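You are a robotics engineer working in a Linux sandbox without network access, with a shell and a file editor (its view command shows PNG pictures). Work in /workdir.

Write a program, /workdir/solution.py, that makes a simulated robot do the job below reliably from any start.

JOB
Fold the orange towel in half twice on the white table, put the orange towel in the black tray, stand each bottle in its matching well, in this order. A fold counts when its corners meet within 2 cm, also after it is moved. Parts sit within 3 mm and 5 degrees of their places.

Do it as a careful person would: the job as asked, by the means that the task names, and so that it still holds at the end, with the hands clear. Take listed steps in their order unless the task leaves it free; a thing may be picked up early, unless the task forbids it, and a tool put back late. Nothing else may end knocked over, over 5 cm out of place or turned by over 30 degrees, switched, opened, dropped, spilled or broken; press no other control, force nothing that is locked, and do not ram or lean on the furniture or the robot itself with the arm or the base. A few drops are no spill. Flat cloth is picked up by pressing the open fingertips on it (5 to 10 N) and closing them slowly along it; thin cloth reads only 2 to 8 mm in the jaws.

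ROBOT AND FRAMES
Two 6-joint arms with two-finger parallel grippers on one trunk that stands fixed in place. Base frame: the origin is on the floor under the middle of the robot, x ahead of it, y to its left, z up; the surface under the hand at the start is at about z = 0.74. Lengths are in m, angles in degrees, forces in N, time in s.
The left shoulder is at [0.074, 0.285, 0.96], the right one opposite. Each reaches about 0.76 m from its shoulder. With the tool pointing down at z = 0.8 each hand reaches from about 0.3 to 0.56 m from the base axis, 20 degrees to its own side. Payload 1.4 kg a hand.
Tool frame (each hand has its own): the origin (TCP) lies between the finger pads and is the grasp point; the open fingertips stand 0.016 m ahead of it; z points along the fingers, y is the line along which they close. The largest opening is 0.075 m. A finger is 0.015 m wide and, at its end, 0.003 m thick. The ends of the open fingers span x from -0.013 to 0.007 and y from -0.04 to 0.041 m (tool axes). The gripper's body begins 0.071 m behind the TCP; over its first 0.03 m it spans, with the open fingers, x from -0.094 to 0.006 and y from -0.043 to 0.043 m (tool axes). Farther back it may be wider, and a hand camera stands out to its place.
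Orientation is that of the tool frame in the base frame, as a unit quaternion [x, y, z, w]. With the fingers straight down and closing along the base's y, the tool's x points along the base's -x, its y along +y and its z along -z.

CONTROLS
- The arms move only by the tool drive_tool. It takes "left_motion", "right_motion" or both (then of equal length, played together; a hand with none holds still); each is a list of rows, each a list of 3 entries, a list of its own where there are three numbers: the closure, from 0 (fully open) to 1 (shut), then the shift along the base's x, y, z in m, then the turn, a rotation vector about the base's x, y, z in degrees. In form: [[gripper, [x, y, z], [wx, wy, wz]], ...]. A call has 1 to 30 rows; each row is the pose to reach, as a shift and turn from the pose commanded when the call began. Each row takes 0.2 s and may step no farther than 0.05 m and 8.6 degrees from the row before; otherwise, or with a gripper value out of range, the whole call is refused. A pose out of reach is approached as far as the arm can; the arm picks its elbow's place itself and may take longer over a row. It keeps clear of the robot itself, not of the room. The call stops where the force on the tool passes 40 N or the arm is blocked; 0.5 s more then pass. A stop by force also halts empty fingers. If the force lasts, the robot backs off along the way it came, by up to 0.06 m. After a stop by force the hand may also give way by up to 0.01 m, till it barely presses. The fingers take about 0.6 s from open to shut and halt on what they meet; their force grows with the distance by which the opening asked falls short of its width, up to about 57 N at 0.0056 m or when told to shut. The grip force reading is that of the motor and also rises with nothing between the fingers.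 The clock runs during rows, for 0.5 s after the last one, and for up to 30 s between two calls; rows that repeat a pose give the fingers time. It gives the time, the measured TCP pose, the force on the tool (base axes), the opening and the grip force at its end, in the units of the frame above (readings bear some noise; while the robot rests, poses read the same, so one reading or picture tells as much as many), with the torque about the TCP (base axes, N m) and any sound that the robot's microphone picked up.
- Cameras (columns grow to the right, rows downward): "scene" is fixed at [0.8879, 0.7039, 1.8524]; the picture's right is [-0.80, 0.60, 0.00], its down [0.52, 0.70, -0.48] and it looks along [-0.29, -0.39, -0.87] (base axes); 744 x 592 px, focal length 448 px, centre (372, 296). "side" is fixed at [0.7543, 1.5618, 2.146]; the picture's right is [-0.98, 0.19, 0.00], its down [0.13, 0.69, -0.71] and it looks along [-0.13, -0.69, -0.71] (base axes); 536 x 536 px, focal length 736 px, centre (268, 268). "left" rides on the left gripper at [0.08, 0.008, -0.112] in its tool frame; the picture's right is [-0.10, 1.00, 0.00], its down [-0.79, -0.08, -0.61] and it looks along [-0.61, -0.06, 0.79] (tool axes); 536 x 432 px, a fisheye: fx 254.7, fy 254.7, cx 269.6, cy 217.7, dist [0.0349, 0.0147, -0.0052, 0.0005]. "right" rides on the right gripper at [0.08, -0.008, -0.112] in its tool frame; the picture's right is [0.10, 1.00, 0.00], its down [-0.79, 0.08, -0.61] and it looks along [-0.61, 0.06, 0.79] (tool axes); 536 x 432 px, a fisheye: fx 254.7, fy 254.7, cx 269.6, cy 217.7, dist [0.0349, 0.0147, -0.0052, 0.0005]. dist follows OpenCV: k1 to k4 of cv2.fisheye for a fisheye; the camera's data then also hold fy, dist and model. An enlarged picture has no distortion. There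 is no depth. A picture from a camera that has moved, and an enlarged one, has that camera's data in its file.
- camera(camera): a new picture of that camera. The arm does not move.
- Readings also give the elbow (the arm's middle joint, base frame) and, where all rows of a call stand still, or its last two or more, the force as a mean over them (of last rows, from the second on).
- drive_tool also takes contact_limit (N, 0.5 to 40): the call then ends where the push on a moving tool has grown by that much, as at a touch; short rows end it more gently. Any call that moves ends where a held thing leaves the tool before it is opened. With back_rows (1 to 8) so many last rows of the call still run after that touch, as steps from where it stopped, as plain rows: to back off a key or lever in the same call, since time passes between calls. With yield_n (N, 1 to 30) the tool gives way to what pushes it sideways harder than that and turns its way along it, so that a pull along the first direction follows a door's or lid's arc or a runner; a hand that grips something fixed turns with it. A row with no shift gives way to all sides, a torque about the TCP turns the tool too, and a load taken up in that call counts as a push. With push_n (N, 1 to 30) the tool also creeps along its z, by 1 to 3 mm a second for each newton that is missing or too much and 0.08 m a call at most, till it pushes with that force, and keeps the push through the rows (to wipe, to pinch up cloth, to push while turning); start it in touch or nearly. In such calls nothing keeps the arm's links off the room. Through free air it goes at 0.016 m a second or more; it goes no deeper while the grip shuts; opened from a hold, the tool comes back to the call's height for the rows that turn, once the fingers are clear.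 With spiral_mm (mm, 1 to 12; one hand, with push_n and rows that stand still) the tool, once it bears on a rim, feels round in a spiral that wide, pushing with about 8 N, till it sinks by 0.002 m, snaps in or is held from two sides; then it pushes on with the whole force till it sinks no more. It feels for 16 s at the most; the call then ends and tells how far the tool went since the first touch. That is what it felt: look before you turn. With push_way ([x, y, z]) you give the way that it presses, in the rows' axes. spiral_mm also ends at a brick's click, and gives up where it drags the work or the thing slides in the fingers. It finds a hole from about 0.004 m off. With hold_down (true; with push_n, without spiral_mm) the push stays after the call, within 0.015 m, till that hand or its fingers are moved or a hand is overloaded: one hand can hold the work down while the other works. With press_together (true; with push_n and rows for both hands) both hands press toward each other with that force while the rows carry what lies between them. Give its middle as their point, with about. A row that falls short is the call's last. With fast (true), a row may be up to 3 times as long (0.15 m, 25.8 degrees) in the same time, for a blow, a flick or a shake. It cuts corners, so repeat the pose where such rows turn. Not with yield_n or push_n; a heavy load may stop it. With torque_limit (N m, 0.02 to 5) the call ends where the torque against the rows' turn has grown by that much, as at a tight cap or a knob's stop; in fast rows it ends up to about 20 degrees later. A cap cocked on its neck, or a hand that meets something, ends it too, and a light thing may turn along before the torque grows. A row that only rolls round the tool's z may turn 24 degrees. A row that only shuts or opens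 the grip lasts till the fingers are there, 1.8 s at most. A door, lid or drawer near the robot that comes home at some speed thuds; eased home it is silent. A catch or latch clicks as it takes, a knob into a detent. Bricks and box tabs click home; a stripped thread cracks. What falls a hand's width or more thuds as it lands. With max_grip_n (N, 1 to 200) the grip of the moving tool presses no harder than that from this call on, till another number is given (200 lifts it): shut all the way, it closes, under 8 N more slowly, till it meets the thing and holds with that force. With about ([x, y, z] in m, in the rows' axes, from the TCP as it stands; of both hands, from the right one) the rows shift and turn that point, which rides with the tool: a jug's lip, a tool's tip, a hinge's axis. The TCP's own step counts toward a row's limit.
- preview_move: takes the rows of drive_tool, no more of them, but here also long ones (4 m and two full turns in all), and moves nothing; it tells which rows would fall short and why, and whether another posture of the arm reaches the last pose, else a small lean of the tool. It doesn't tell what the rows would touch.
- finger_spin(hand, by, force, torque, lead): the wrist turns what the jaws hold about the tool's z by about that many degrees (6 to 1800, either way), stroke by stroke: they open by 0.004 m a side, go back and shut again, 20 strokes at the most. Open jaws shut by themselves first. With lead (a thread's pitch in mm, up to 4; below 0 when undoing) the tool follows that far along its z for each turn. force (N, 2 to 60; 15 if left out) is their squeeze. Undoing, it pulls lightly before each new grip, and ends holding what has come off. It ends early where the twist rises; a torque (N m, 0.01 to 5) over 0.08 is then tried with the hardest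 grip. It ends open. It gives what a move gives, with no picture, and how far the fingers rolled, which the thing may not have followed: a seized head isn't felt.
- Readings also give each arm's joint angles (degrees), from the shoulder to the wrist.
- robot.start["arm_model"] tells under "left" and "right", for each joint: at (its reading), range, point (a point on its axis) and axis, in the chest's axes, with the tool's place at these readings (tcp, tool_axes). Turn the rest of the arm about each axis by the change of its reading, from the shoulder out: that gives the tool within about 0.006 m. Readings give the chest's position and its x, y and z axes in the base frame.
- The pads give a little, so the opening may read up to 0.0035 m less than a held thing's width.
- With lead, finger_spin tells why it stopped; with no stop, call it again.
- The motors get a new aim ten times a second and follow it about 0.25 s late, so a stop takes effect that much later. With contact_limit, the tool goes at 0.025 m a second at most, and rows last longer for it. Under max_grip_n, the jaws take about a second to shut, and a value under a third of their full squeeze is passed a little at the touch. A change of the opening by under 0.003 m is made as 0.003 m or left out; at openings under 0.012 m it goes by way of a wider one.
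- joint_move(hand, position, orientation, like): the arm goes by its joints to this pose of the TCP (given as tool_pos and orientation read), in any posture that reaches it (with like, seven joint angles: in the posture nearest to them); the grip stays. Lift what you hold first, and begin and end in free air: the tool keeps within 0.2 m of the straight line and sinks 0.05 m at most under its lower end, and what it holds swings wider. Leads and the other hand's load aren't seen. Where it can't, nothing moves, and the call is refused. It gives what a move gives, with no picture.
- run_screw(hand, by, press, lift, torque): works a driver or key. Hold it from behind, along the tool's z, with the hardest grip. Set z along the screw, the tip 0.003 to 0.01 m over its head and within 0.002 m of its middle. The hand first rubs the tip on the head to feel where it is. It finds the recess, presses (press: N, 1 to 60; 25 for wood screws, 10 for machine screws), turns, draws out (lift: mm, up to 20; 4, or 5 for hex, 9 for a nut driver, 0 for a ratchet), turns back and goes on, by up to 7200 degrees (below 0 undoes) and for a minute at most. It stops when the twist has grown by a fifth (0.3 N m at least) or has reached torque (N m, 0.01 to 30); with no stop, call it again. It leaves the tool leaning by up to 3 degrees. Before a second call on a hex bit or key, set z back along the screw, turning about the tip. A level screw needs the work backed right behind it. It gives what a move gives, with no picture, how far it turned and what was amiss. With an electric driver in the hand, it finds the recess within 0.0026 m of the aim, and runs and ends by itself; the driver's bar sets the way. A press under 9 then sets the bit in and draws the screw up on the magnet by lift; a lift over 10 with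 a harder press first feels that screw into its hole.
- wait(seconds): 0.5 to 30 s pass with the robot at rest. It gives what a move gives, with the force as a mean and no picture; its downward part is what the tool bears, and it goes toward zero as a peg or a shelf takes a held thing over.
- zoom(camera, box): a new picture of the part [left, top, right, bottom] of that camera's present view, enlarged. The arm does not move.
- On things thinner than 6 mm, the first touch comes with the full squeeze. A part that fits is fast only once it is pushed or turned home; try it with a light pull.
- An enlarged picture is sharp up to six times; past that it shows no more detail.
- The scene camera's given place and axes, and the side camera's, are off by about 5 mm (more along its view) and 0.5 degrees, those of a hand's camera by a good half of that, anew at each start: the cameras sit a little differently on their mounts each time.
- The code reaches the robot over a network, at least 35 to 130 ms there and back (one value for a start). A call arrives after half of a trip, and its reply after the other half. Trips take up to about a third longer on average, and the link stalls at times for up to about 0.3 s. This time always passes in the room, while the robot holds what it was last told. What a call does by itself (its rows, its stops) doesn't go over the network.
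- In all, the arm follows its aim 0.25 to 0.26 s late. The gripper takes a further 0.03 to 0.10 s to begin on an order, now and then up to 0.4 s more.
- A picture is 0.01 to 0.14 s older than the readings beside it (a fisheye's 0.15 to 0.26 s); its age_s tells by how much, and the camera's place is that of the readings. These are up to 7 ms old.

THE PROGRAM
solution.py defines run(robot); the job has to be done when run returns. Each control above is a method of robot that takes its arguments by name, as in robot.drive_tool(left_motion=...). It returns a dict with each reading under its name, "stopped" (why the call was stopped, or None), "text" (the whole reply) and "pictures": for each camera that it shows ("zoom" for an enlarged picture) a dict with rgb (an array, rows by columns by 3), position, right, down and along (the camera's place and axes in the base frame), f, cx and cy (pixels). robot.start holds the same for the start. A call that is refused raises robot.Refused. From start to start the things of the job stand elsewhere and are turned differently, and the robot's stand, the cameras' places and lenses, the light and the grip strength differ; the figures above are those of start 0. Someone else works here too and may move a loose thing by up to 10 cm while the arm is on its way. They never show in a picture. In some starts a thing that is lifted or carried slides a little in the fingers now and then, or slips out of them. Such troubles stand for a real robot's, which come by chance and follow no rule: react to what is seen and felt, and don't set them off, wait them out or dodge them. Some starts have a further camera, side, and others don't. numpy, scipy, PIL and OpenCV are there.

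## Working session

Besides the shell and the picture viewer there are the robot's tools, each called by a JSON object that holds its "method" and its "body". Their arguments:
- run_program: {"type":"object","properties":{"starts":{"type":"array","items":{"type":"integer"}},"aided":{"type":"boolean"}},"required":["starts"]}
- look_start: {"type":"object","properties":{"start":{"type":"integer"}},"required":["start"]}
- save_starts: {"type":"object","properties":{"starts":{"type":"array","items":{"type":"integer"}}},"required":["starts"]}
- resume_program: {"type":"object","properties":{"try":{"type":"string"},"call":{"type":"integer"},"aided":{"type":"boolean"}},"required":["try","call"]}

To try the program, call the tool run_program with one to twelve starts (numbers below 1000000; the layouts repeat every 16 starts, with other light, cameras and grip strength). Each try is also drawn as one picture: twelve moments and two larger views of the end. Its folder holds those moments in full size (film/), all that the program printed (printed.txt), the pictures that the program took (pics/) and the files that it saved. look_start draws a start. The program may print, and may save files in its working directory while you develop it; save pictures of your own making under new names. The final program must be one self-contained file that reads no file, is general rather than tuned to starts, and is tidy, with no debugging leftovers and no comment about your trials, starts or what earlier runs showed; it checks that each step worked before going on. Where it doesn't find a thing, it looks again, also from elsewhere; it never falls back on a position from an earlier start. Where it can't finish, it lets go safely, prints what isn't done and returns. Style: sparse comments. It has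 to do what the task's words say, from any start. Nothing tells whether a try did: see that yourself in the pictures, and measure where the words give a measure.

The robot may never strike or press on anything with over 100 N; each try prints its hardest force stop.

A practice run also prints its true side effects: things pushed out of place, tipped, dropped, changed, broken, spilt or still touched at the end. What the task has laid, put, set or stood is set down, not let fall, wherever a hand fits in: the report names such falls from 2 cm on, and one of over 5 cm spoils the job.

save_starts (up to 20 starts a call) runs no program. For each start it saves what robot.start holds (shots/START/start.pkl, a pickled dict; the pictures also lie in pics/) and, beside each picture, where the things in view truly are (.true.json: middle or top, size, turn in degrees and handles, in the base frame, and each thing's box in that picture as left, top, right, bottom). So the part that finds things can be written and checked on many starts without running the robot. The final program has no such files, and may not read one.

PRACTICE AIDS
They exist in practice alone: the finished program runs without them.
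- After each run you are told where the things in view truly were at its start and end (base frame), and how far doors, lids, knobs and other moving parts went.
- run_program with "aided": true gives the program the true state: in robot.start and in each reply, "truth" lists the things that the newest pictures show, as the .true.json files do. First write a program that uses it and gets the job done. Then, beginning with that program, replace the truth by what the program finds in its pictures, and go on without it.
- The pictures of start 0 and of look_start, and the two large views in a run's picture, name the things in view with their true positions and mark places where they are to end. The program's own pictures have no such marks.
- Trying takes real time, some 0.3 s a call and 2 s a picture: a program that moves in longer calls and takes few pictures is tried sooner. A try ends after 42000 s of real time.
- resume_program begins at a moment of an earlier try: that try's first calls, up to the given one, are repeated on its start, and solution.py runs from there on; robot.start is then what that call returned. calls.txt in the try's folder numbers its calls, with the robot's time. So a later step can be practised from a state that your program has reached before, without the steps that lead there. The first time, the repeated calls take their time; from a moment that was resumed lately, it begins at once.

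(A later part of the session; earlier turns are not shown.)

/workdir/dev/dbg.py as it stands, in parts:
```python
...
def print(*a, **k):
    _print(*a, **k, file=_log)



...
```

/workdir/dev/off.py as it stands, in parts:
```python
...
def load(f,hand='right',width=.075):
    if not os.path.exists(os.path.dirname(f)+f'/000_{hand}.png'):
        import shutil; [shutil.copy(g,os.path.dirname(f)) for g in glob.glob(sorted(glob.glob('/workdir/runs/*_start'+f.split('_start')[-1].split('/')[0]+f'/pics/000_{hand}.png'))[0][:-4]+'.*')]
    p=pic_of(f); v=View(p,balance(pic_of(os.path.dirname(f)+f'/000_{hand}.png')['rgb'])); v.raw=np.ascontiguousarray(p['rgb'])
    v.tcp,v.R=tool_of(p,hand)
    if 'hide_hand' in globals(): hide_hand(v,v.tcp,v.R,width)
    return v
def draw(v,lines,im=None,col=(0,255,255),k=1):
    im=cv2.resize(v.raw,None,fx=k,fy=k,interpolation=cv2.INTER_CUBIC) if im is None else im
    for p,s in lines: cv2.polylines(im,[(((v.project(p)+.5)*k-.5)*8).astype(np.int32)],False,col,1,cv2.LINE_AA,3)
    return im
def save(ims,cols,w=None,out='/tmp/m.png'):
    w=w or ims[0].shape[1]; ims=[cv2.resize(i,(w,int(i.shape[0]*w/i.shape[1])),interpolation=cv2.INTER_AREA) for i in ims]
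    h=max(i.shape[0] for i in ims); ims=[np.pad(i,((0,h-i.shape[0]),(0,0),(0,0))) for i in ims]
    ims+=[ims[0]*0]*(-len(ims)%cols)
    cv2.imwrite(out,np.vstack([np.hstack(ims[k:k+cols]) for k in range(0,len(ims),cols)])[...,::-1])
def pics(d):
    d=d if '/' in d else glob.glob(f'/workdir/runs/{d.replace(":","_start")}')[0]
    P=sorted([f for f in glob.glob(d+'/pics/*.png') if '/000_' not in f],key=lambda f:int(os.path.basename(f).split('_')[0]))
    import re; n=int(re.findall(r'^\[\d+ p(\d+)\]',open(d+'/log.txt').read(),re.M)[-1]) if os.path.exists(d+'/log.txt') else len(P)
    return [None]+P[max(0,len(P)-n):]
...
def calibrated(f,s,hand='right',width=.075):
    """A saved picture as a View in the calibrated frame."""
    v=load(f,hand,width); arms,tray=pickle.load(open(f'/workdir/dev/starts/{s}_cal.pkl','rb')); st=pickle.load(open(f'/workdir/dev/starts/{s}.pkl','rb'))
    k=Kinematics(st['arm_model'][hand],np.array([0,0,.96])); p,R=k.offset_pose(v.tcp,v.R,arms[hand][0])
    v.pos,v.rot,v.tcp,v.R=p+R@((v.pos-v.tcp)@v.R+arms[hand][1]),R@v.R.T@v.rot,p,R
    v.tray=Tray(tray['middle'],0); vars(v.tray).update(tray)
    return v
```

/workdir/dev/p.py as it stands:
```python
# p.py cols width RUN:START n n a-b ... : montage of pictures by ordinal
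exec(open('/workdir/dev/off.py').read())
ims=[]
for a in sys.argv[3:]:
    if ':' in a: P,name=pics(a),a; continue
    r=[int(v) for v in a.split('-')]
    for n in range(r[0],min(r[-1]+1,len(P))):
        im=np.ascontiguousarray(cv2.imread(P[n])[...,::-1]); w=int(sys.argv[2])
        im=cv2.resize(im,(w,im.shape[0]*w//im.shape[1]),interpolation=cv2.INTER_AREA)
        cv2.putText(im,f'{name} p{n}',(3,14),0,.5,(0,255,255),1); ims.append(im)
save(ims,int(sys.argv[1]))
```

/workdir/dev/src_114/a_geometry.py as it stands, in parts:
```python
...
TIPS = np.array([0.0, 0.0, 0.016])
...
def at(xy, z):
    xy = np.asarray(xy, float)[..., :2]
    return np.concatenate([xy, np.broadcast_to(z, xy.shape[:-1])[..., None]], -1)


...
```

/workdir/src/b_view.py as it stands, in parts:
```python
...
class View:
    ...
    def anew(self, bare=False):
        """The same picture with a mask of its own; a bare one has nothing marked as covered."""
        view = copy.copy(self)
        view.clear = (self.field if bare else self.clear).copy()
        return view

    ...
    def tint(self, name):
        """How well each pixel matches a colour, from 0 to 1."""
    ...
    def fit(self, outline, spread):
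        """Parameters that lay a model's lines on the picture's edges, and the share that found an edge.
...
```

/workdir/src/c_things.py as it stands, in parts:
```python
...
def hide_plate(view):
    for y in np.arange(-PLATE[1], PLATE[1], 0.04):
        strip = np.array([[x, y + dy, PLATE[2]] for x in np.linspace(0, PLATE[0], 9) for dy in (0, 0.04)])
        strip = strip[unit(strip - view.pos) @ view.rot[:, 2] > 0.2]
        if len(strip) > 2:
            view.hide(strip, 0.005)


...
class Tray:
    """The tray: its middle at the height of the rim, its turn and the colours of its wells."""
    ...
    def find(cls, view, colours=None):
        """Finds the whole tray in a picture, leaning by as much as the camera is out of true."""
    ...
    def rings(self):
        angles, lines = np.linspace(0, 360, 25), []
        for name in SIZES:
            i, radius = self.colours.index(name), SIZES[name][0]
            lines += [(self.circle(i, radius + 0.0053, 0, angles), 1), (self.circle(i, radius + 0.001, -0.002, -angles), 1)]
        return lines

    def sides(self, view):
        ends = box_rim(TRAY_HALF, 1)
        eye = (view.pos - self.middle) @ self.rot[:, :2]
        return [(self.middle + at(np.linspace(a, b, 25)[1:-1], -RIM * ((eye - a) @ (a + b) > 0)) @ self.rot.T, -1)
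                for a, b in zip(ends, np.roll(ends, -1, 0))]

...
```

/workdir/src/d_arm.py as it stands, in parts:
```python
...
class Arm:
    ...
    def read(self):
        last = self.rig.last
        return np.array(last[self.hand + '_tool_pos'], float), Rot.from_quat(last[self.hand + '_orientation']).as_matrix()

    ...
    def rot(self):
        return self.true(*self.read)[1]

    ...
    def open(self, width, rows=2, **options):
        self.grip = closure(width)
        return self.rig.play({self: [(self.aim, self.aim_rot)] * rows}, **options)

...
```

View /tmp/m.png

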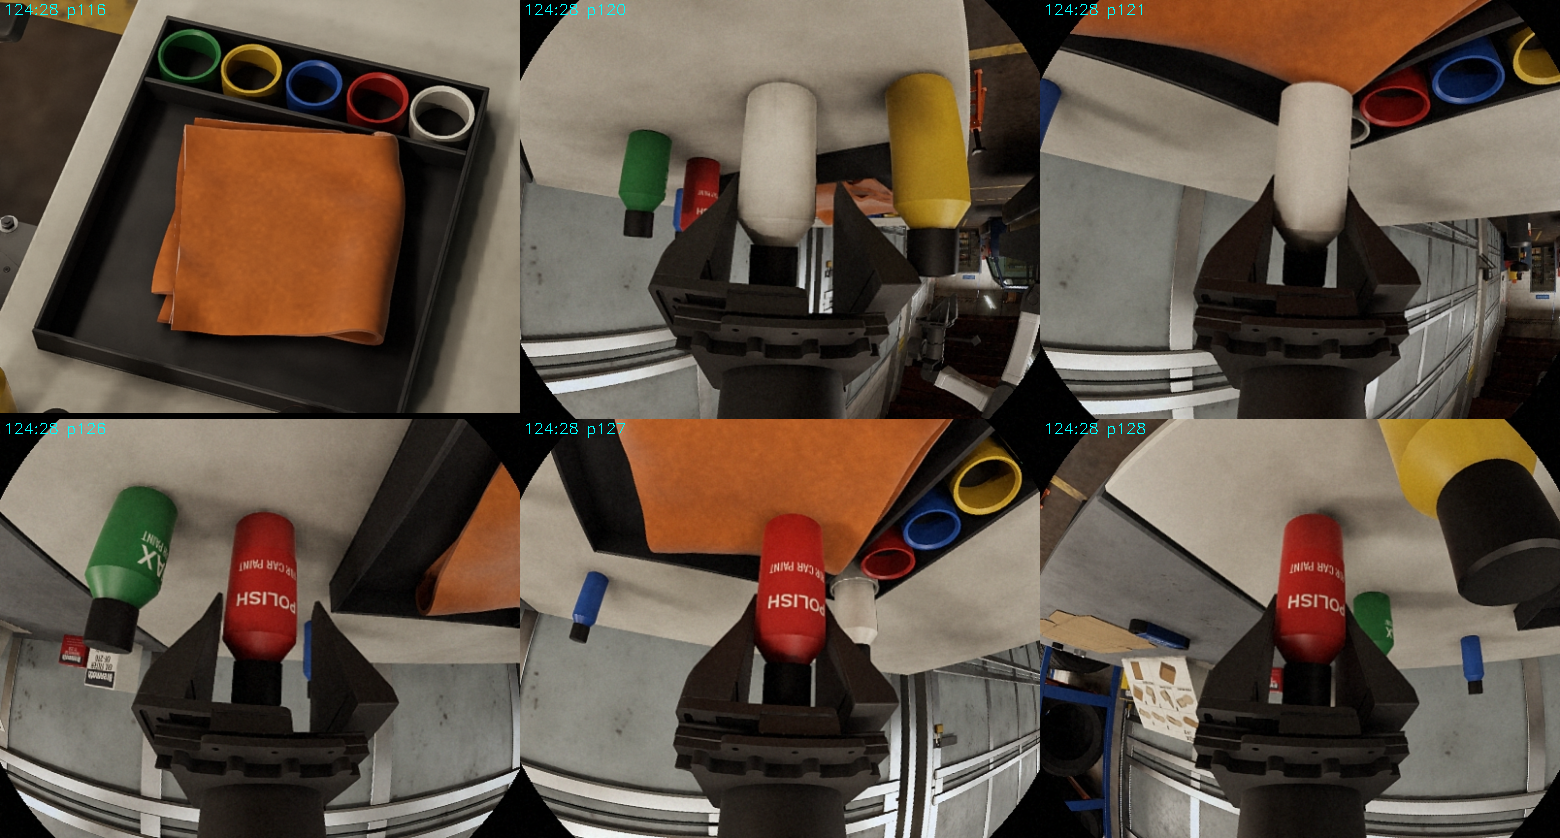

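```bash
cd /workdir && python3 dev/p.py 5 330 124:30 70 71 72 73 74 75 76 77 80 124:28 107 109 110 111 112 113
```

```text
(no output)
```

View /tmp/m.png

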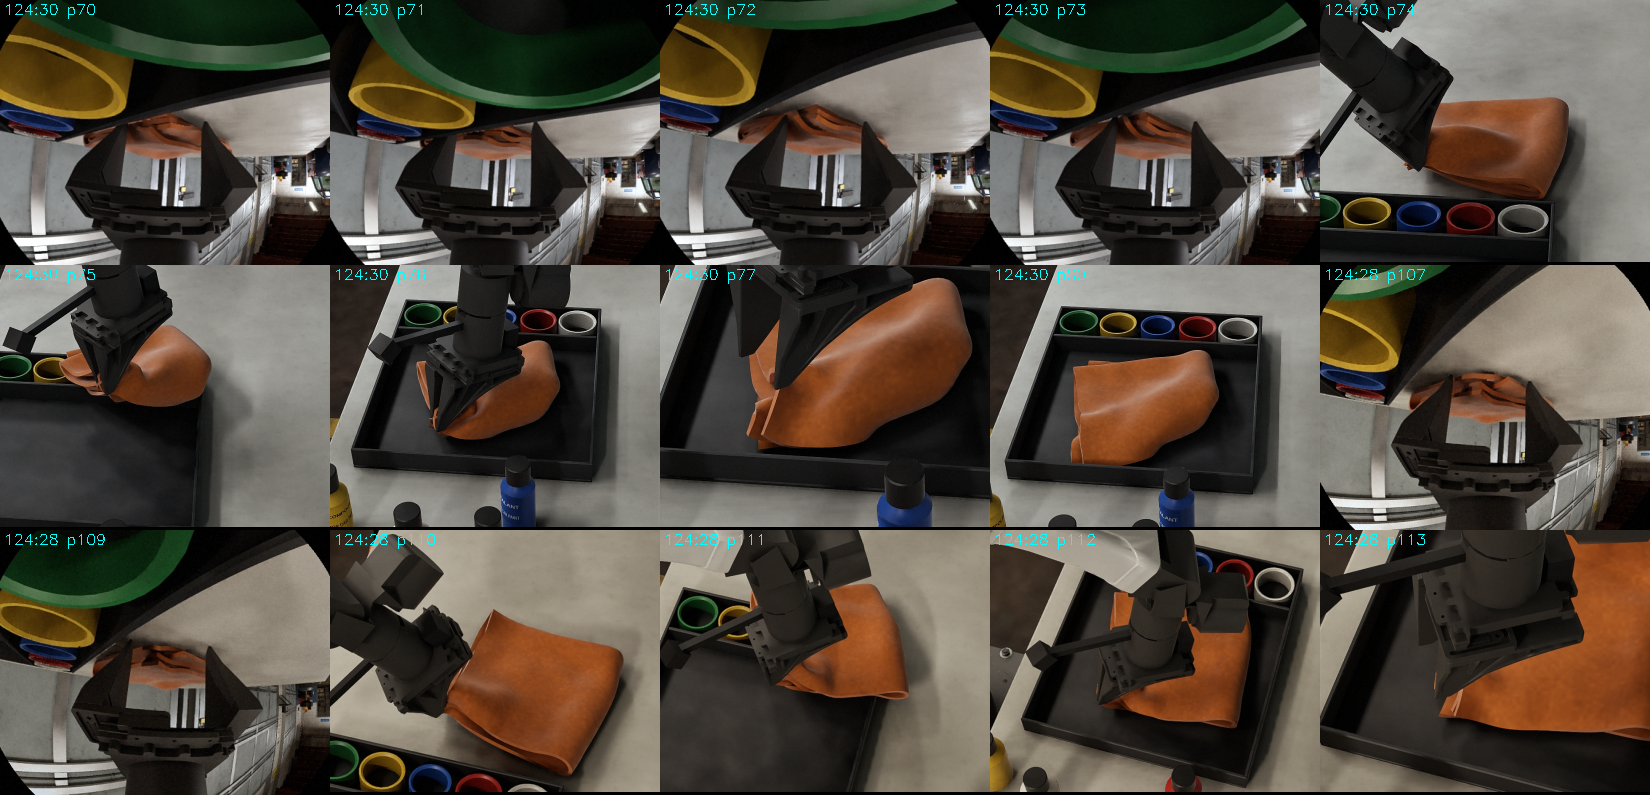

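```bash
cd /workdir && for d in runs/110_start* runs/124_start*; do echo "$(basename $d) R: $(grep 'mount right' $d/log.txt | sed 's/ p[0-9]*//; s/mount right//' | tr -s ' ' | tr '\n' ' ' | cut -c1-110) L: $(grep 'mount left' $d/log.txt | tail -1| sed 's/ p[0-9]*//; s/mount left//'| tr -s ' ') Y: $(grep -A1 '\] route' $d/log.txt | grep regard | sed 's/.*regard [0-9.]* \[ *//' | awk '{printf "%.1f ", $2}' | cut -c1-30)"; done
```

```text
110_start1 R:  L: [93] [-5. 1.3 0. ] 1.0000 Y: 1.5 1.6 1.4 1.8 1.6 
110_start10 R: [4] [-1.9 2.9 0. ] 1.0000  L:  Y: 1.3 -0.3 -0.7 1.2 -0.4 
110_start11 R: [4] [-3.5 -2.1 0. ] 0.9000 [7] [-3.3 -2.3 0. ] 0.9667  L: [97] [-5.4 -0.3 0. ] 1.0000 Y: -0.5 -0.4 -0.8 -0.6 -0.6 
110_start12 R: [4] [-2.3 -1.8 0. ] 1.0000  L: [23] [-4. 1.2 0. ] 1.0000 Y: -1.2 -0.5 -0.8 -0.9 -0.5 -1.2 
110_start13 R: [7] [0.5631 0.0551 0. ] 1.0000  L: [277] [-1.439 1.0779 0. ] 0.8667 Y: 
110_start14 R: [4] [-1.0255 -0.6014 0. ] 0.9667  L:  Y: -1.5 -1.4 -0.7 -1.8 -0.7 -1.1 
110_start15 R: [4] [-4.6 0.8 0. ] 1.0000  L: [58] [-1.8 0. 0. ] 0.9667 Y: 0.4 -0.1 -0.6 -0.7 -0.5 -0.5 
110_start2 R: [4] [ 0.4882 -1.3529 0. ] 0.9667  L: [213] [-4. 3.9 0. ] 0.9333 Y: -0.1 -0.1 -1.5 -0.4 -0.7 
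110_start3 R: [7] [ 2.6 -2.4 0. ] 0.9000 [10] [ 2.9 -2.3 0. ] 0.9333 [16] [ 2.4 -2.9 0. ] 0.9667  L:  Y: -0.9 -0.6 -0.7 -1.8 -0.6 
110_start4 R:  L: [23] [-3.5 0.2 0. ] 1.0000 Y: -3.8 -4.3 -3.8 -4.4 -4.4 -3.6 
110_start7 R: [4] [-3.1 -1.3 0. ] 0.9667  L: [42] [-0.0178 0.1323 0. ] 0.9667 Y: -0.5 -0.8 -0.9 -0.3 -0.7 
110_start9 R:  L: [23] [-3.7 -2.3 0. ] 1.0000 Y: 2.3 2.6 2.6 2.2 1.6 2.4 
124_start16 R: [4] [-4.4 0.7 0. ] 1.0000  L:  Y: -0.3 0.5 -0.7 -0.1 -0.5 
124_start17 R: [4] [-0.2 3.2 0. ] 0.8667 [7] [-0.6 3.6 0. ] 0.9667  L: [23] [-8.1 0.1 0. ] 1.0000 Y: -0.6 -0.4 0.2 -0.2 -0.0 -0.2 
124_start19 R: [7] [-5.6 -0.8 0. ] 0.9000 [10] [-5.9 -0.9 0. ] 1.0000  L: [23] [-6.4 3.3 0. ] 1.0000 Y: -0.7 -0.7 -0.9 -1.2 -0.3 
124_start20 R: [7] [-5. 0.8 0. ] 0.9667  L: [35] [-4.8 2.1 0. ] 0.9667 Y: -0.2 -0.6 0.2 -0.6 -0.6 -0.6 
124_start21 R: [4] [-1.9 0.1 0. ] 0.9667  L:  Y: -0.4 -0.1 -1.3 -0.5 -0.9 
124_start22 R: [7] [-1.1 -4.9 0. ] 0.9667  L: [23] [-0.7895 -0.1682 0. ] 0.9667 Y: -0.9 -1.1 -0.8 -1.4 -1.4 
124_start24 R: [4] [-2.4 -1.5 0. ] 0.8667 [7] [-2.8 -1.5 0. ] 0.9667  L:  Y: -0.7 -0.2 0.1 -0.5 0.0 
124_start25 R: [7] [-4. 1. 0.] 0.9667  L: [23] [-3.2 -3.8 0. ] 1.0000 Y: -0.6 -0.8 0.2 -0.4 -0.7 
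124_start28 R:  L: [218] [-4.5 0.3 0. ] 0.9667 Y: -0.6 5.4 0.0 5.9 5.9 5.6 
124_start29 R: [7] [-0.9 -1.8 0. ] 1.0000  L: [29] [0.1 2.6 0. ] 0.9667 Y: -0.7 -0.8 -0.6 -1.0 -0.8 
124_start30 R: [4] [ 3.1 -0.4 0. ] 0.8667 [7] [ 3.3 -0.5 0. ] 0.9333 [311] [ 3.4 -0.6 0. ] 0.9667  L: [23] [-3. -2.7 0. ] 1.0000 Y: -0.5 -0.8 -0.4 -0.8 -1.0 -0.5 
124_start31 R: [4] [-2.5 -3.3 0. ] 0.9667  L:  Y: -0.6 -0.9 -1.2 -1.1 -0.8 -1.2 
```

```bash
cd /workdir && cat > dev/mo.py <<'E'
exec(open('/workdir/dev/off.py').read())
corners = np.array([[-0.0186, 0.0228], [0.0022, 0.0043], [0.0019, 0.0014], [-0.0074, 0.0013], [-0.0327, 0.0062]])
edge0 = np.concatenate([np.linspace(a, b, 4, endpoint=False) for a, b in zip(corners, corners[1:])])
ims=[]
for a in sys.argv[1:]:
    run,hand=a.rsplit(':',1); hand={'r':'right','l':'left'}[hand]
    P=[f for f in pics(run)[1:] if hand in os.path.basename(f)][:6]
    out=[]
    for k,f in enumerate(P):
        v=load(f,hand); v=v.anew(True); pos,rot=v.tcp,v.R
        edge=at(edge0+[0,.0375],TIPS[2])
        lines=lambda x:[(pos+(e+at(x,0))@rot.T,1) for e in (edge[::-1],edge*[1,-1,1])]
        x,found=v.fit(lines,[.003,.003]); out.append(f'{(1000*x).round(1)} {found:.2f}')
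        if k in (1,4): ims.append(draw(v,lines(x),k=2)[340:640,280:800])
    print(a,' | '.join(out))
save(ims,4,400)
E
python3 dev/mo.py 124:28:r 110:1:r 110:4:r 110:9:r 124:16:l 124:24:l 124:31:l 124:22:r
```

```text
124:28:r [1.4 6.5] 0.70 | [1.1 6.5] 0.70 | [1.4 6.8] 0.60 | [1.3 6.4] 0.80 | [1.3 6.4] 0.73 | [1.5 6.6] 0.73
110:1:r [ 3.4 -0.8] 0.60 | [ 3.2 -0.4] 0.77 | [0.  1.4] 0.80 | [1.9 2.2] 0.80 | [1.1 2.1] 0.67 | [1.7 1.9] 0.83
110:4:r [ 6.1 -5.3] 0.53 | [ 3.4 -1.5] 0.77 | [ 2.9 -1.6] 0.70 | [ 3.1 -1.5] 0.63 | [ 3.  -1.5] 0.77 | [ 3.5 -1.5] 0.80
110:9:r [ 4.7 -0.6] 0.60 | [ 5.7 -0.9] 0.63 | [2.3 3.3] 0.63 | [ 5.3 -0.6] 0.63 | [2.1 3.5] 0.67 | [2.9 3.1] 0.80
124:16:l [ 3.1 -0.7] 0.70 | [-2.5 -2.5] 0.63 | [-1.  -3.4] 0.60 | [ 1.7 -3. ] 0.80 | [ 2.3 -1.5] 0.83 | [ 2.3 -1.1] 0.77
124:24:l [-0.  -0.3] 0.77 | [-1.8  0.2] 0.80 | [-1.2  0.5] 0.80 | [-1.8  0.2] 0.73 | [-1.3 -0.1] 0.80 | [-1.1  0.4] 0.73
124:31:l [-1.7  2.5] 0.73 | [-2.   2.6] 0.67 | [-1.7  2.5] 0.73 | [-1.8  2.6] 0.80 | [-1.6  3. ] 0.60 | [-2.9  0.1] 0.80
124:22:r [1.2 5.4] 0.70 | [1.1 5.4] 0.93 | [1.2 5.4] 0.93 | [1.3 5.4] 0.93 | [1.1 5.5] 0.93 | [1.1 5.4] 0.97
```

View /tmp/m.png

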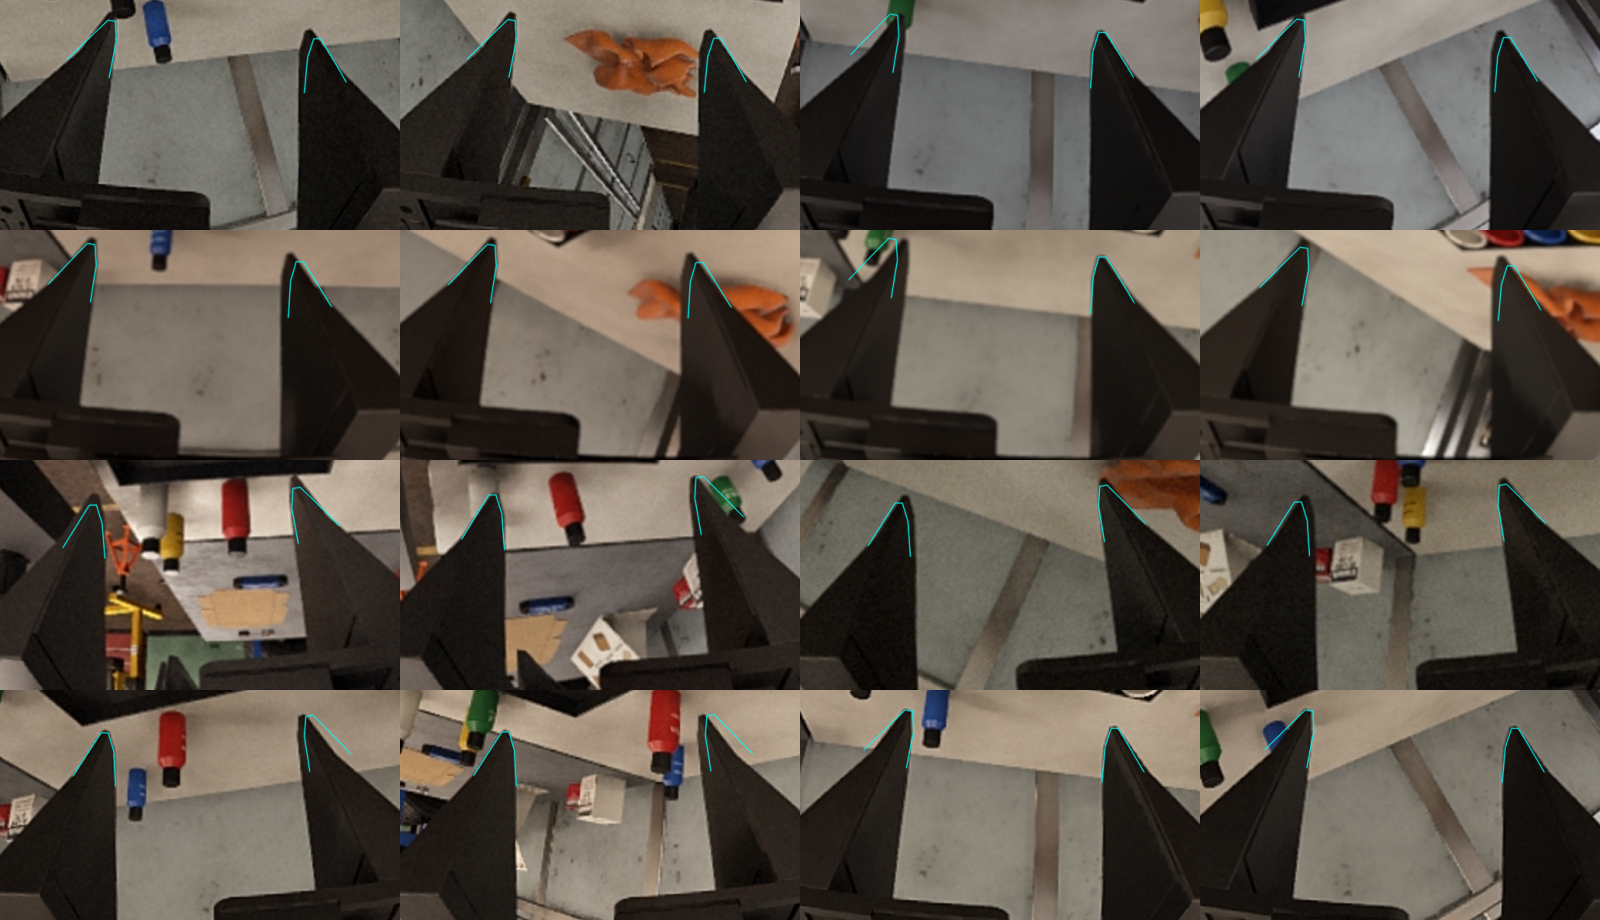

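```bash
cd /workdir && cat > dev/mo.py <<'E'
exec(open('/workdir/dev/off.py').read())
from multiprocessing import Pool
corners = np.array([[-0.0186, 0.0228], [0.0022, 0.0043], [0.0019, 0.0014], [-0.0074, 0.0013], [-0.0327, 0.0062]])
edge0 = np.concatenate([np.linspace(a, b, 4, endpoint=False) for a, b in zip(corners, corners[1:])])
def one(a):
    d,hand=a
    P=[f for f in pics(d)[1:] if hand in os.path.basename(f)][:6]
    out=[]
    for k,f in enumerate(P):
        v=load(f,hand); v=v.anew(True); pos,rot=v.tcp,v.R
        edge=at(edge0+[0,.0375],TIPS[2])
        lines=lambda x:[(pos+(e+x)@rot.T,1) for e in (edge[::-1],edge*[1,-1,1])]
        x,found=v.fit(lines,[.004,.004,.005]); out.append([*(1000*x),found])
    return np.array(out)
jobs=[(d,h) for d in sorted(glob.glob('/workdir/runs/110_start*')+glob.glob('/workdir/runs/124_start*')) for h in ('right','left')]
R=Pool(8).map(one,jobs); M={'right':[],'left':[]}
for (d,h),o in zip(jobs,R):
    if not len(o): continue
    g=o[o[:,3]>=min(o[:,3].max(),.9)]; M[h].append(g[:,:3].mean(0))
    print(d.split('/')[-1],h[0],g[:,:3].mean(0).round(1),'sd',g[:,:3].std(0).round(1),(o[:,3]*100).round().astype(int))
for h in M: print(h,np.mean(M[h],0),np.std(M[h],0))
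E
nproc; OMP_NUM_THREADS=1 python3 dev/mo.py
```

```text
2
110_start1 r [-0.4  1.4  5.4] sd [0.2 0.1 0.3] [ 80 100 100  97  97 100]
110_start1 l [ 2.8 -1.6  2.6] sd [0.1 0.1 0.2] [100 100 100 100 100 100]
110_start10 r [ 1.8 -2.3 -0.1] sd [0.1 0.1 0.1] [100 100  57  87 100 100]
110_start10 l [-5.6 -2.8  5.3] sd [0.2 0.1 0.4] [93 93 97 93 93 93]
110_start11 r [2.  3.3 3.7] sd [0.1 0.1 0.2] [ 93 100 100 100 100 100]
110_start11 l [ 3.1 -0.5  2.9] sd [0.1 0.1 0.3] [100 100  90  93 100 100]
110_start12 r [2.8 1.7 1.4] sd [0.2 0.1 0.3] [100 100 100  97 100 100]
110_start12 l [ 3.4 -1.  -1.9] sd [0.1 0.1 0.2] [100 100 100 100 100 100]
110_start13 r [-0.1 -0.3  0.5] sd [0.1 0.1 0.2] [ 73 100 100 100 100 100]
110_start13 l [ 1.3 -1.1  4.1] sd [0.2 0.  0.4] [ 97 100 100 100 100 100]
110_start14 r [ 1.2 -0.   2.1] sd [0.2 0.1 0.3] [ 93 100  97 100 100 100]
110_start14 l [-4.   1.3  6.5] sd [0.1 0.  0.2] [ 97 100 100  97 100 100]
110_start15 r [ 3.  -0.4  3.7] sd [0.  0.  0.2] [100 100 100 100  80  87]
110_start15 l [-1.  -0.6  3.9] sd [0.3 0.1 0.4] [100 100  87  93  97 100]
110_start2 r [-1.6  1.2  1.2] sd [0.1 0.  0.3] [97 97 97 87 97 83]
110_start2 l [ 1.4 -4.7  2.9] sd [0.2 0.1 0.3] [ 93  93  93  97 100  97]
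110_start3 r [-3.5  3.3  3.7] sd [0.3 0.1 0.2] [ 80  97  97  93  97 100]
110_start3 l [-2.1  0.4  4.3] sd [0.2 0.1 0.4] [100  97  97  90 100 100]
110_start4 r [ 0.9 -2.7  7.9] sd [0.2 0.1 0.4] [ 63 100 100 100 100 100]
110_start4 l [2.4 0.3 0.1] sd [0.1 0.1 0.4] [100  97 100 100 100 100]
110_start7 r [2.3 2.1 3.4] sd [0.1 0.  0.2] [100 100 100 100 100  70]
110_start7 l [-2.  -0.3  2.8] sd [0.2 0.1 0.4] [ 97 100  87  97  93  97]
110_start9 r [0.2 2.3 8.2] sd [0.2 0.1 0.4] [ 67  97 100 100 100 100]
110_start9 l [ 3.5  2.5 -2.9] sd [0.2 0.1 0.4] [100 100 100 100 100 100]
124_start16 r [3.8 0.3 0.5] sd [0.1 0.1 0.2] [100 100  97 100  77 100]
124_start16 l [-1.2 -3.   5.3] sd [0.4 0.1 0.6] [87 90 80 97 97 97]
124_start17 r [ 1.4 -2.8  0.2] sd [0.2 0.2 0.5] [ 87  93 100 100  90 100]
124_start17 l [ 6.9 -0.5  0.6] sd [0.4 0.1 0.6] [100  93 100  93  80 100]
124_start19 r [ 6.7  1.2 -0.5] sd [0.2 0.1 0.4] [ 77  90 100  80 100  90]
124_start19 l [ 5.4 -3.2 -0.8] sd [0.2 0.1 0.5] [100  97 100  97  97 100]
124_start20 r [ 5.8 -0.6 -3.2] sd [0.2 0.  0.2] [ 63 100  93 100 100 100]
124_start20 l [ 2.6 -2.2  1.8] sd [0.2 0.1 0.4] [97 93 97 97 97 97]
124_start21 r [0.8 0.6 2.7] sd [0.1 0.1 0.3] [ 97 100 100 100  57  97]
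124_start21 l [-2.3  0.9  4.7] sd [0.1 0.1 0.1] [97 80 70 60 97 97]
124_start22 r [ 1.6  5.4 -0.6] sd [0.2 0.  0.2] [70 93 93 93 90 90]
124_start22 l [-1.1  0.2  1.5] sd [0.2 0.1 0.3] [100 100  97  97 100 100]
124_start24 r [1.6 0.9 4.3] sd [0.4 0.3 0.8] [ 90 100 100 100 100  93]
124_start24 l [-3.2  1.1  6. ] sd [0.1 0.  0.4] [100 100 100 100 100 100]
124_start25 r [ 4.1 -0.5  0.8] sd [0.2 0.1 0.4] [ 60  97 100 100 100 100]
124_start25 l [1.8 3.4 0.3] sd [0.2 0.1 0.2] [100  97 100 100 100 100]
124_start28 r [0.1 5.7 7.2] sd [0.3 0.1 0.4] [93 87 93 97 93 93]
124_start28 l [ 1.1 -0.7  3.5] sd [0.1 0.1 0.3] [ 97  97  97 100 100  97]
124_start29 r [0.7 2.5 0.9] sd [0.1 0.1 0.2] [ 70 100 100  97 100  97]
124_start29 l [-2.8 -3.1  1.4] sd [0.2 0.1 0.2] [93 93 97 97 93 97]
124_start30 r [-5.4  1.2  3.8] sd [0.1 0.  0.3] [97 97 97 97 97 97]
124_start30 l [1.1 2.6 0.9] sd [0.1 0.1 0.3] [100 100  87 100  97 100]
124_start31 r [1.5 2.6 2. ] sd [0.  0.2 1. ] [97 97 97 97 77 97]
124_start31 l [-5.6  0.7  5.9] sd [0.2 0.  0.1] [ 97  97  97  93  97 100]
right [1.3114 1.0838 2.4674] [2.5376 2.1361 2.7457]
left [ 0.2418 -0.4944  2.5647] [3.2409 1.965  2.4802]
```

```bash
cd /workdir && grep -n "tray left\|oblong\|setback\|stage\|touch left" runs/124_start21/log.txt | cut -c1-170 | head -48; python3 dev/p.py 4 400 124:21 7-11 58-60
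```

```text
7:[23 p7] tray left None None
8:[26 p8] tray left None None
9:[29 p9] tray left None None
10:[32 p10] tray left None None
11:[35 p11] tray left None None
13:[36 p11] stage fold_across
17:[48 p14] touch left floor 0.7427 miss [-0.4642 -0.6288] True (-1.9000 -0.2000 8.7000)
23:[65 p17] touch left floor 0.7425 miss [-3.3 -1.6] False (-0.3000 1.2000 6.3000)
29:[83 p20] touch left floor 0.7491 miss [-5.3  1. ] True (-2.8000 1.1000 6.1000)
32:[86 p20] setback the fingers did not catch the towel
36:[98 p22] touch left floor 0.7502 miss [-4.7  1.6] True (0.3000 -0.3000 2.7000)
39:[102 p22] setback the fingers did not catch the towel
43:[114 p24] touch left floor 0.7446 miss [-0.9  2.8] True (-2.9000 0.5000 7.7000)
49:[135 p28] touch left floor 0.7489 miss [-3.1  5.9] False (-5.0000 3.1000 7.4000)
52:[138 p28] setback the fingers did not catch the towel
56:[153 p31] touch left floor 0.7510 miss [-10.    5.4] True (-2.1000 -0.1000 5.4000)
62:[174 p35] touch left floor 0.7408 miss [-1.1225  1.4945] False (0.6000 -0.2000 7.2000)
68:[192 p38] touch left floor 0.7467 miss [ -9.8 -17.4] False (-2.2000 -0.8000 7.0000)
69:[197 p39] touch left floor 0.7490 miss [-8.  -7.5] False (-1.1000 0.0000 3.2000)
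70:[202 p40] touch left floor 0.7499 miss [9.7 2.9] False (-1.8000 -0.2000 2.6000)
71:[207 p41] touch left floor 0.7499 miss [1.3366 0.0089] False (0.0000 0.1000 2.6000)
77:[225 p44] touch left floor 0.7417 miss [-3.1  0.6] False (-0.7000 0.6000 5.0000)
81:[235 p45] stage fold1
88:[260 p50] touch left floor 0.7416 miss [-0.4659  1.0359] True (-0.4000 -0.5000 7.0000)
106:[285 p58] stage fold_along
108:[291 p60] oblong (0.1950 0.3717) 0.9341 92.2787
113:[300 p62] oblong (0.1916 0.4004) 0.8936 83.7629
116:[301 p63] setback the fold came out crooked
118:[309 p63] stage fold_across
123:[318 p65] touch left floor 0.7457 miss [-1.4065 -0.0673] True (-1.5000 1.3000 8.2000)
131:[338 p69] touch left floor 0.7487 miss [-2.5  0.3] True (-5.9000 0.8000 6.2000)
137:[357 p72] touch left floor 0.7449 miss [-2.   0.1] True (1.5000 0.7000 5.4000)
144:[376 p75] touch left floor 0.7417 miss [-0.9 -2.3] True (-2.9000 -0.5000 6.2000)
150:[395 p78] touch left floor 0.7487 miss [-2.9  2.4] True (0.3000 0.3000 6.3000)
154:[405 p79] setback the towel is out of reach
158:[420 p82] touch left floor 0.7517 miss [-12.4  -2.3] True (-2.7000 0.5000 6.1000)
164:[439 p85] touch left floor 0.7421 miss [-1. -2.] True (-2.6000 -0.9000 5.1000)
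171:[459 p88] touch left floor 0.7454 miss [-2.5  0.5] True (-3.4000 0.8000 6.3000)
177:[478 p91] touch left floor 0.7429 miss [-3.8  0.9] True (-1.4000 0.2000 6.7000)
184:[497 p94] touch left floor 0.7478 miss [0.8 1.8] True (-1.8000 -0.8000 6.6000)
193:[519 p98] touch left floor 0.7488 miss [-1.9  1. ] True (4.9000 -1.5000 8.5000)
199:[539 p102] touch left floor 0.7411 miss [-4.6 -2.4] False (-1.8000 -0.6000 7.4000)
205:[560 p106] touch left floor 0.7437 miss [-2.8 -9.9] False (-2.8000 0.4000 8.4000)
206:[565 p107] touch left floor 0.7442 miss [-1.2 -3.2] False (-2.1000 0.1000 5.9000)
212:[586 p111] touch left floor 0.7412 miss [-5.3  2.9] False (-1.6000 0.7000 6.3000)
218:[607 p115] touch left floor 0.7420 miss [-3.4  1.5] False (-1.2000 -3.0000 13.3000)
224:[627 p119] touch left floor 0.7456 miss [12.2 -2.6] False (-5.6000 2.1000 8.6000)
225:[632 p120] touch left floor 0.7462 miss [-5.4  1. ] False (-3.9000 1.3000 6.1000)
```

View /tmp/m.png

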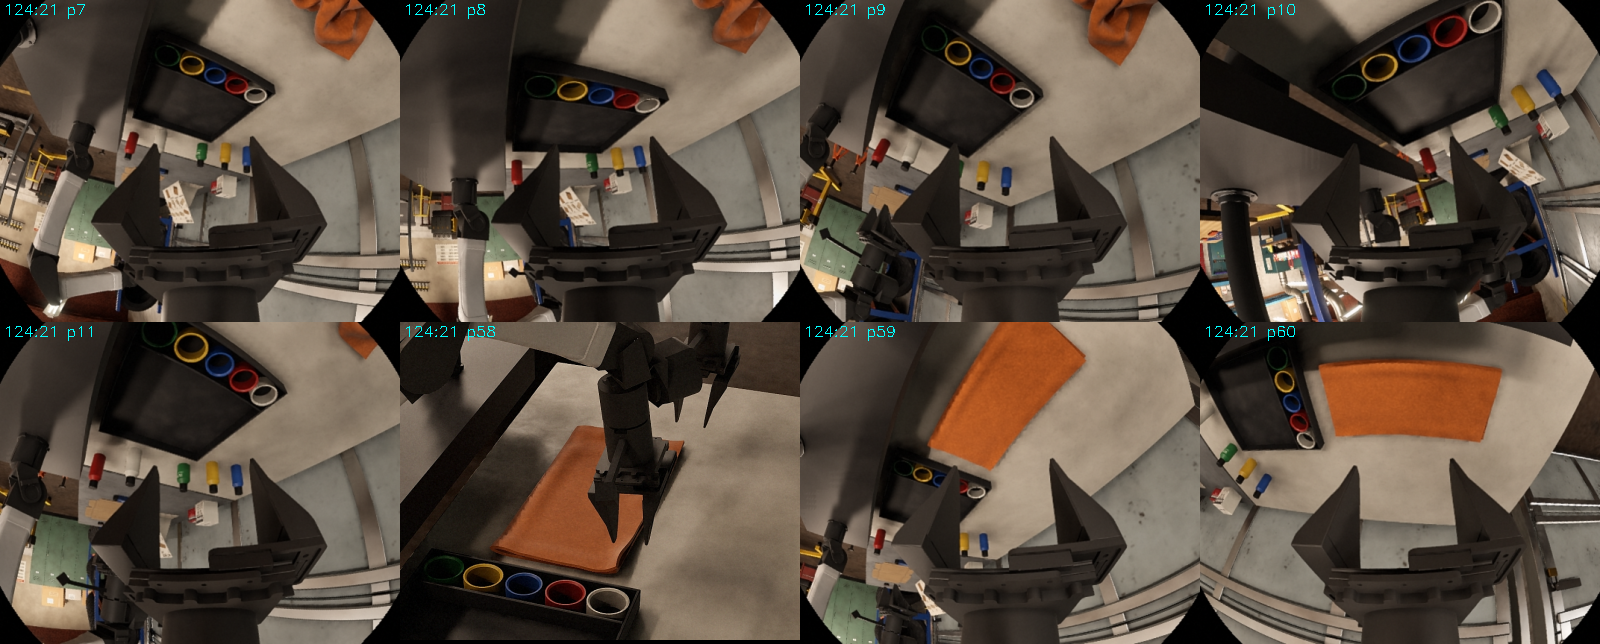

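```bash
cd /workdir && cat > dev/t1.py <<'E'
exec(open('/workdir/dev/off.py').read())
run,hand=sys.argv[1:3]; s=run.split(':')[1]
arms,tray=pickle.load(open(f'/workdir/dev/starts/{s}_cal.pkl','rb'))
P=[f for f in pics(run)[1:] if hand in os.path.basename(f)][:5]; ims=[]
ref=Tray.refine; last=[]
def spy(self,*a):
    r=ref(self,*a); last.append((round(r,2),(1000*self.middle).round().tolist())); spy.t=self; return r
Tray.refine=spy
for f in P:
    v=load(f,hand); hide_plate(v); last.clear(); spy.t=None
    t=Tray.find(v,tray['colours']); print(t is not None,last)
    im=v.raw.copy(); im[v.clear==0]//=3
    ims+=[draw(v,spy.t.sides(v)+spy.t.rings(),im) if spy.t else im,(np.dstack([v.tint('black')]*3)*255).astype(np.uint8)]
save(ims,4,400)
E
python3 dev/t1.py 124:21 left; grep -c "tray.*None" runs/1[012]*_start*/log.txt | grep -v ":0"
```

```text
False [(0.56, [293.0, -30.0, 709.0]), (0.58, [298.0, -29.0, 710.0]), (0.63, [297.0, -29.0, 708.0]), (0.25, [297.0, -29.0, 708.0]), (0.63, [297.0, -29.0, 708.0])]
False [(0.58, [323.0, -14.0, 748.0]), (0.42, [323.0, -14.0, 748.0]), (0.47, [323.0, -14.0, 748.0]), (0.18, [323.0, -14.0, 748.0]), (0.44, [323.0, -14.0, 748.0])]
False [(0.18, [450.0, 81.0, 770.0]), (0.18, [450.0, 81.0, 770.0]), (0.1, [450.0, 81.0, 770.0]), (0.06, [450.0, 81.0, 770.0]), (0.1, [450.0, 81.0, 770.0])]
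False [(0.36, [468.0, -198.0, 770.0]), (0.36, [468.0, -198.0, 770.0]), (0.36, [468.0, -198.0, 770.0]), (0.49, [468.0, -198.0, 770.0]), (0.16, [468.0, -198.0, 770.0])]
False [(0.48, [360.0, -126.0, 740.0]), (0.29, [360.0, -126.0, 740.0]), (0.28, [360.0, -126.0, 740.0]), (0.08, [360.0, -126.0, 740.0]), (0.24, [360.0, -126.0, 740.0])]
runs/124_start21/log.txt:7
```

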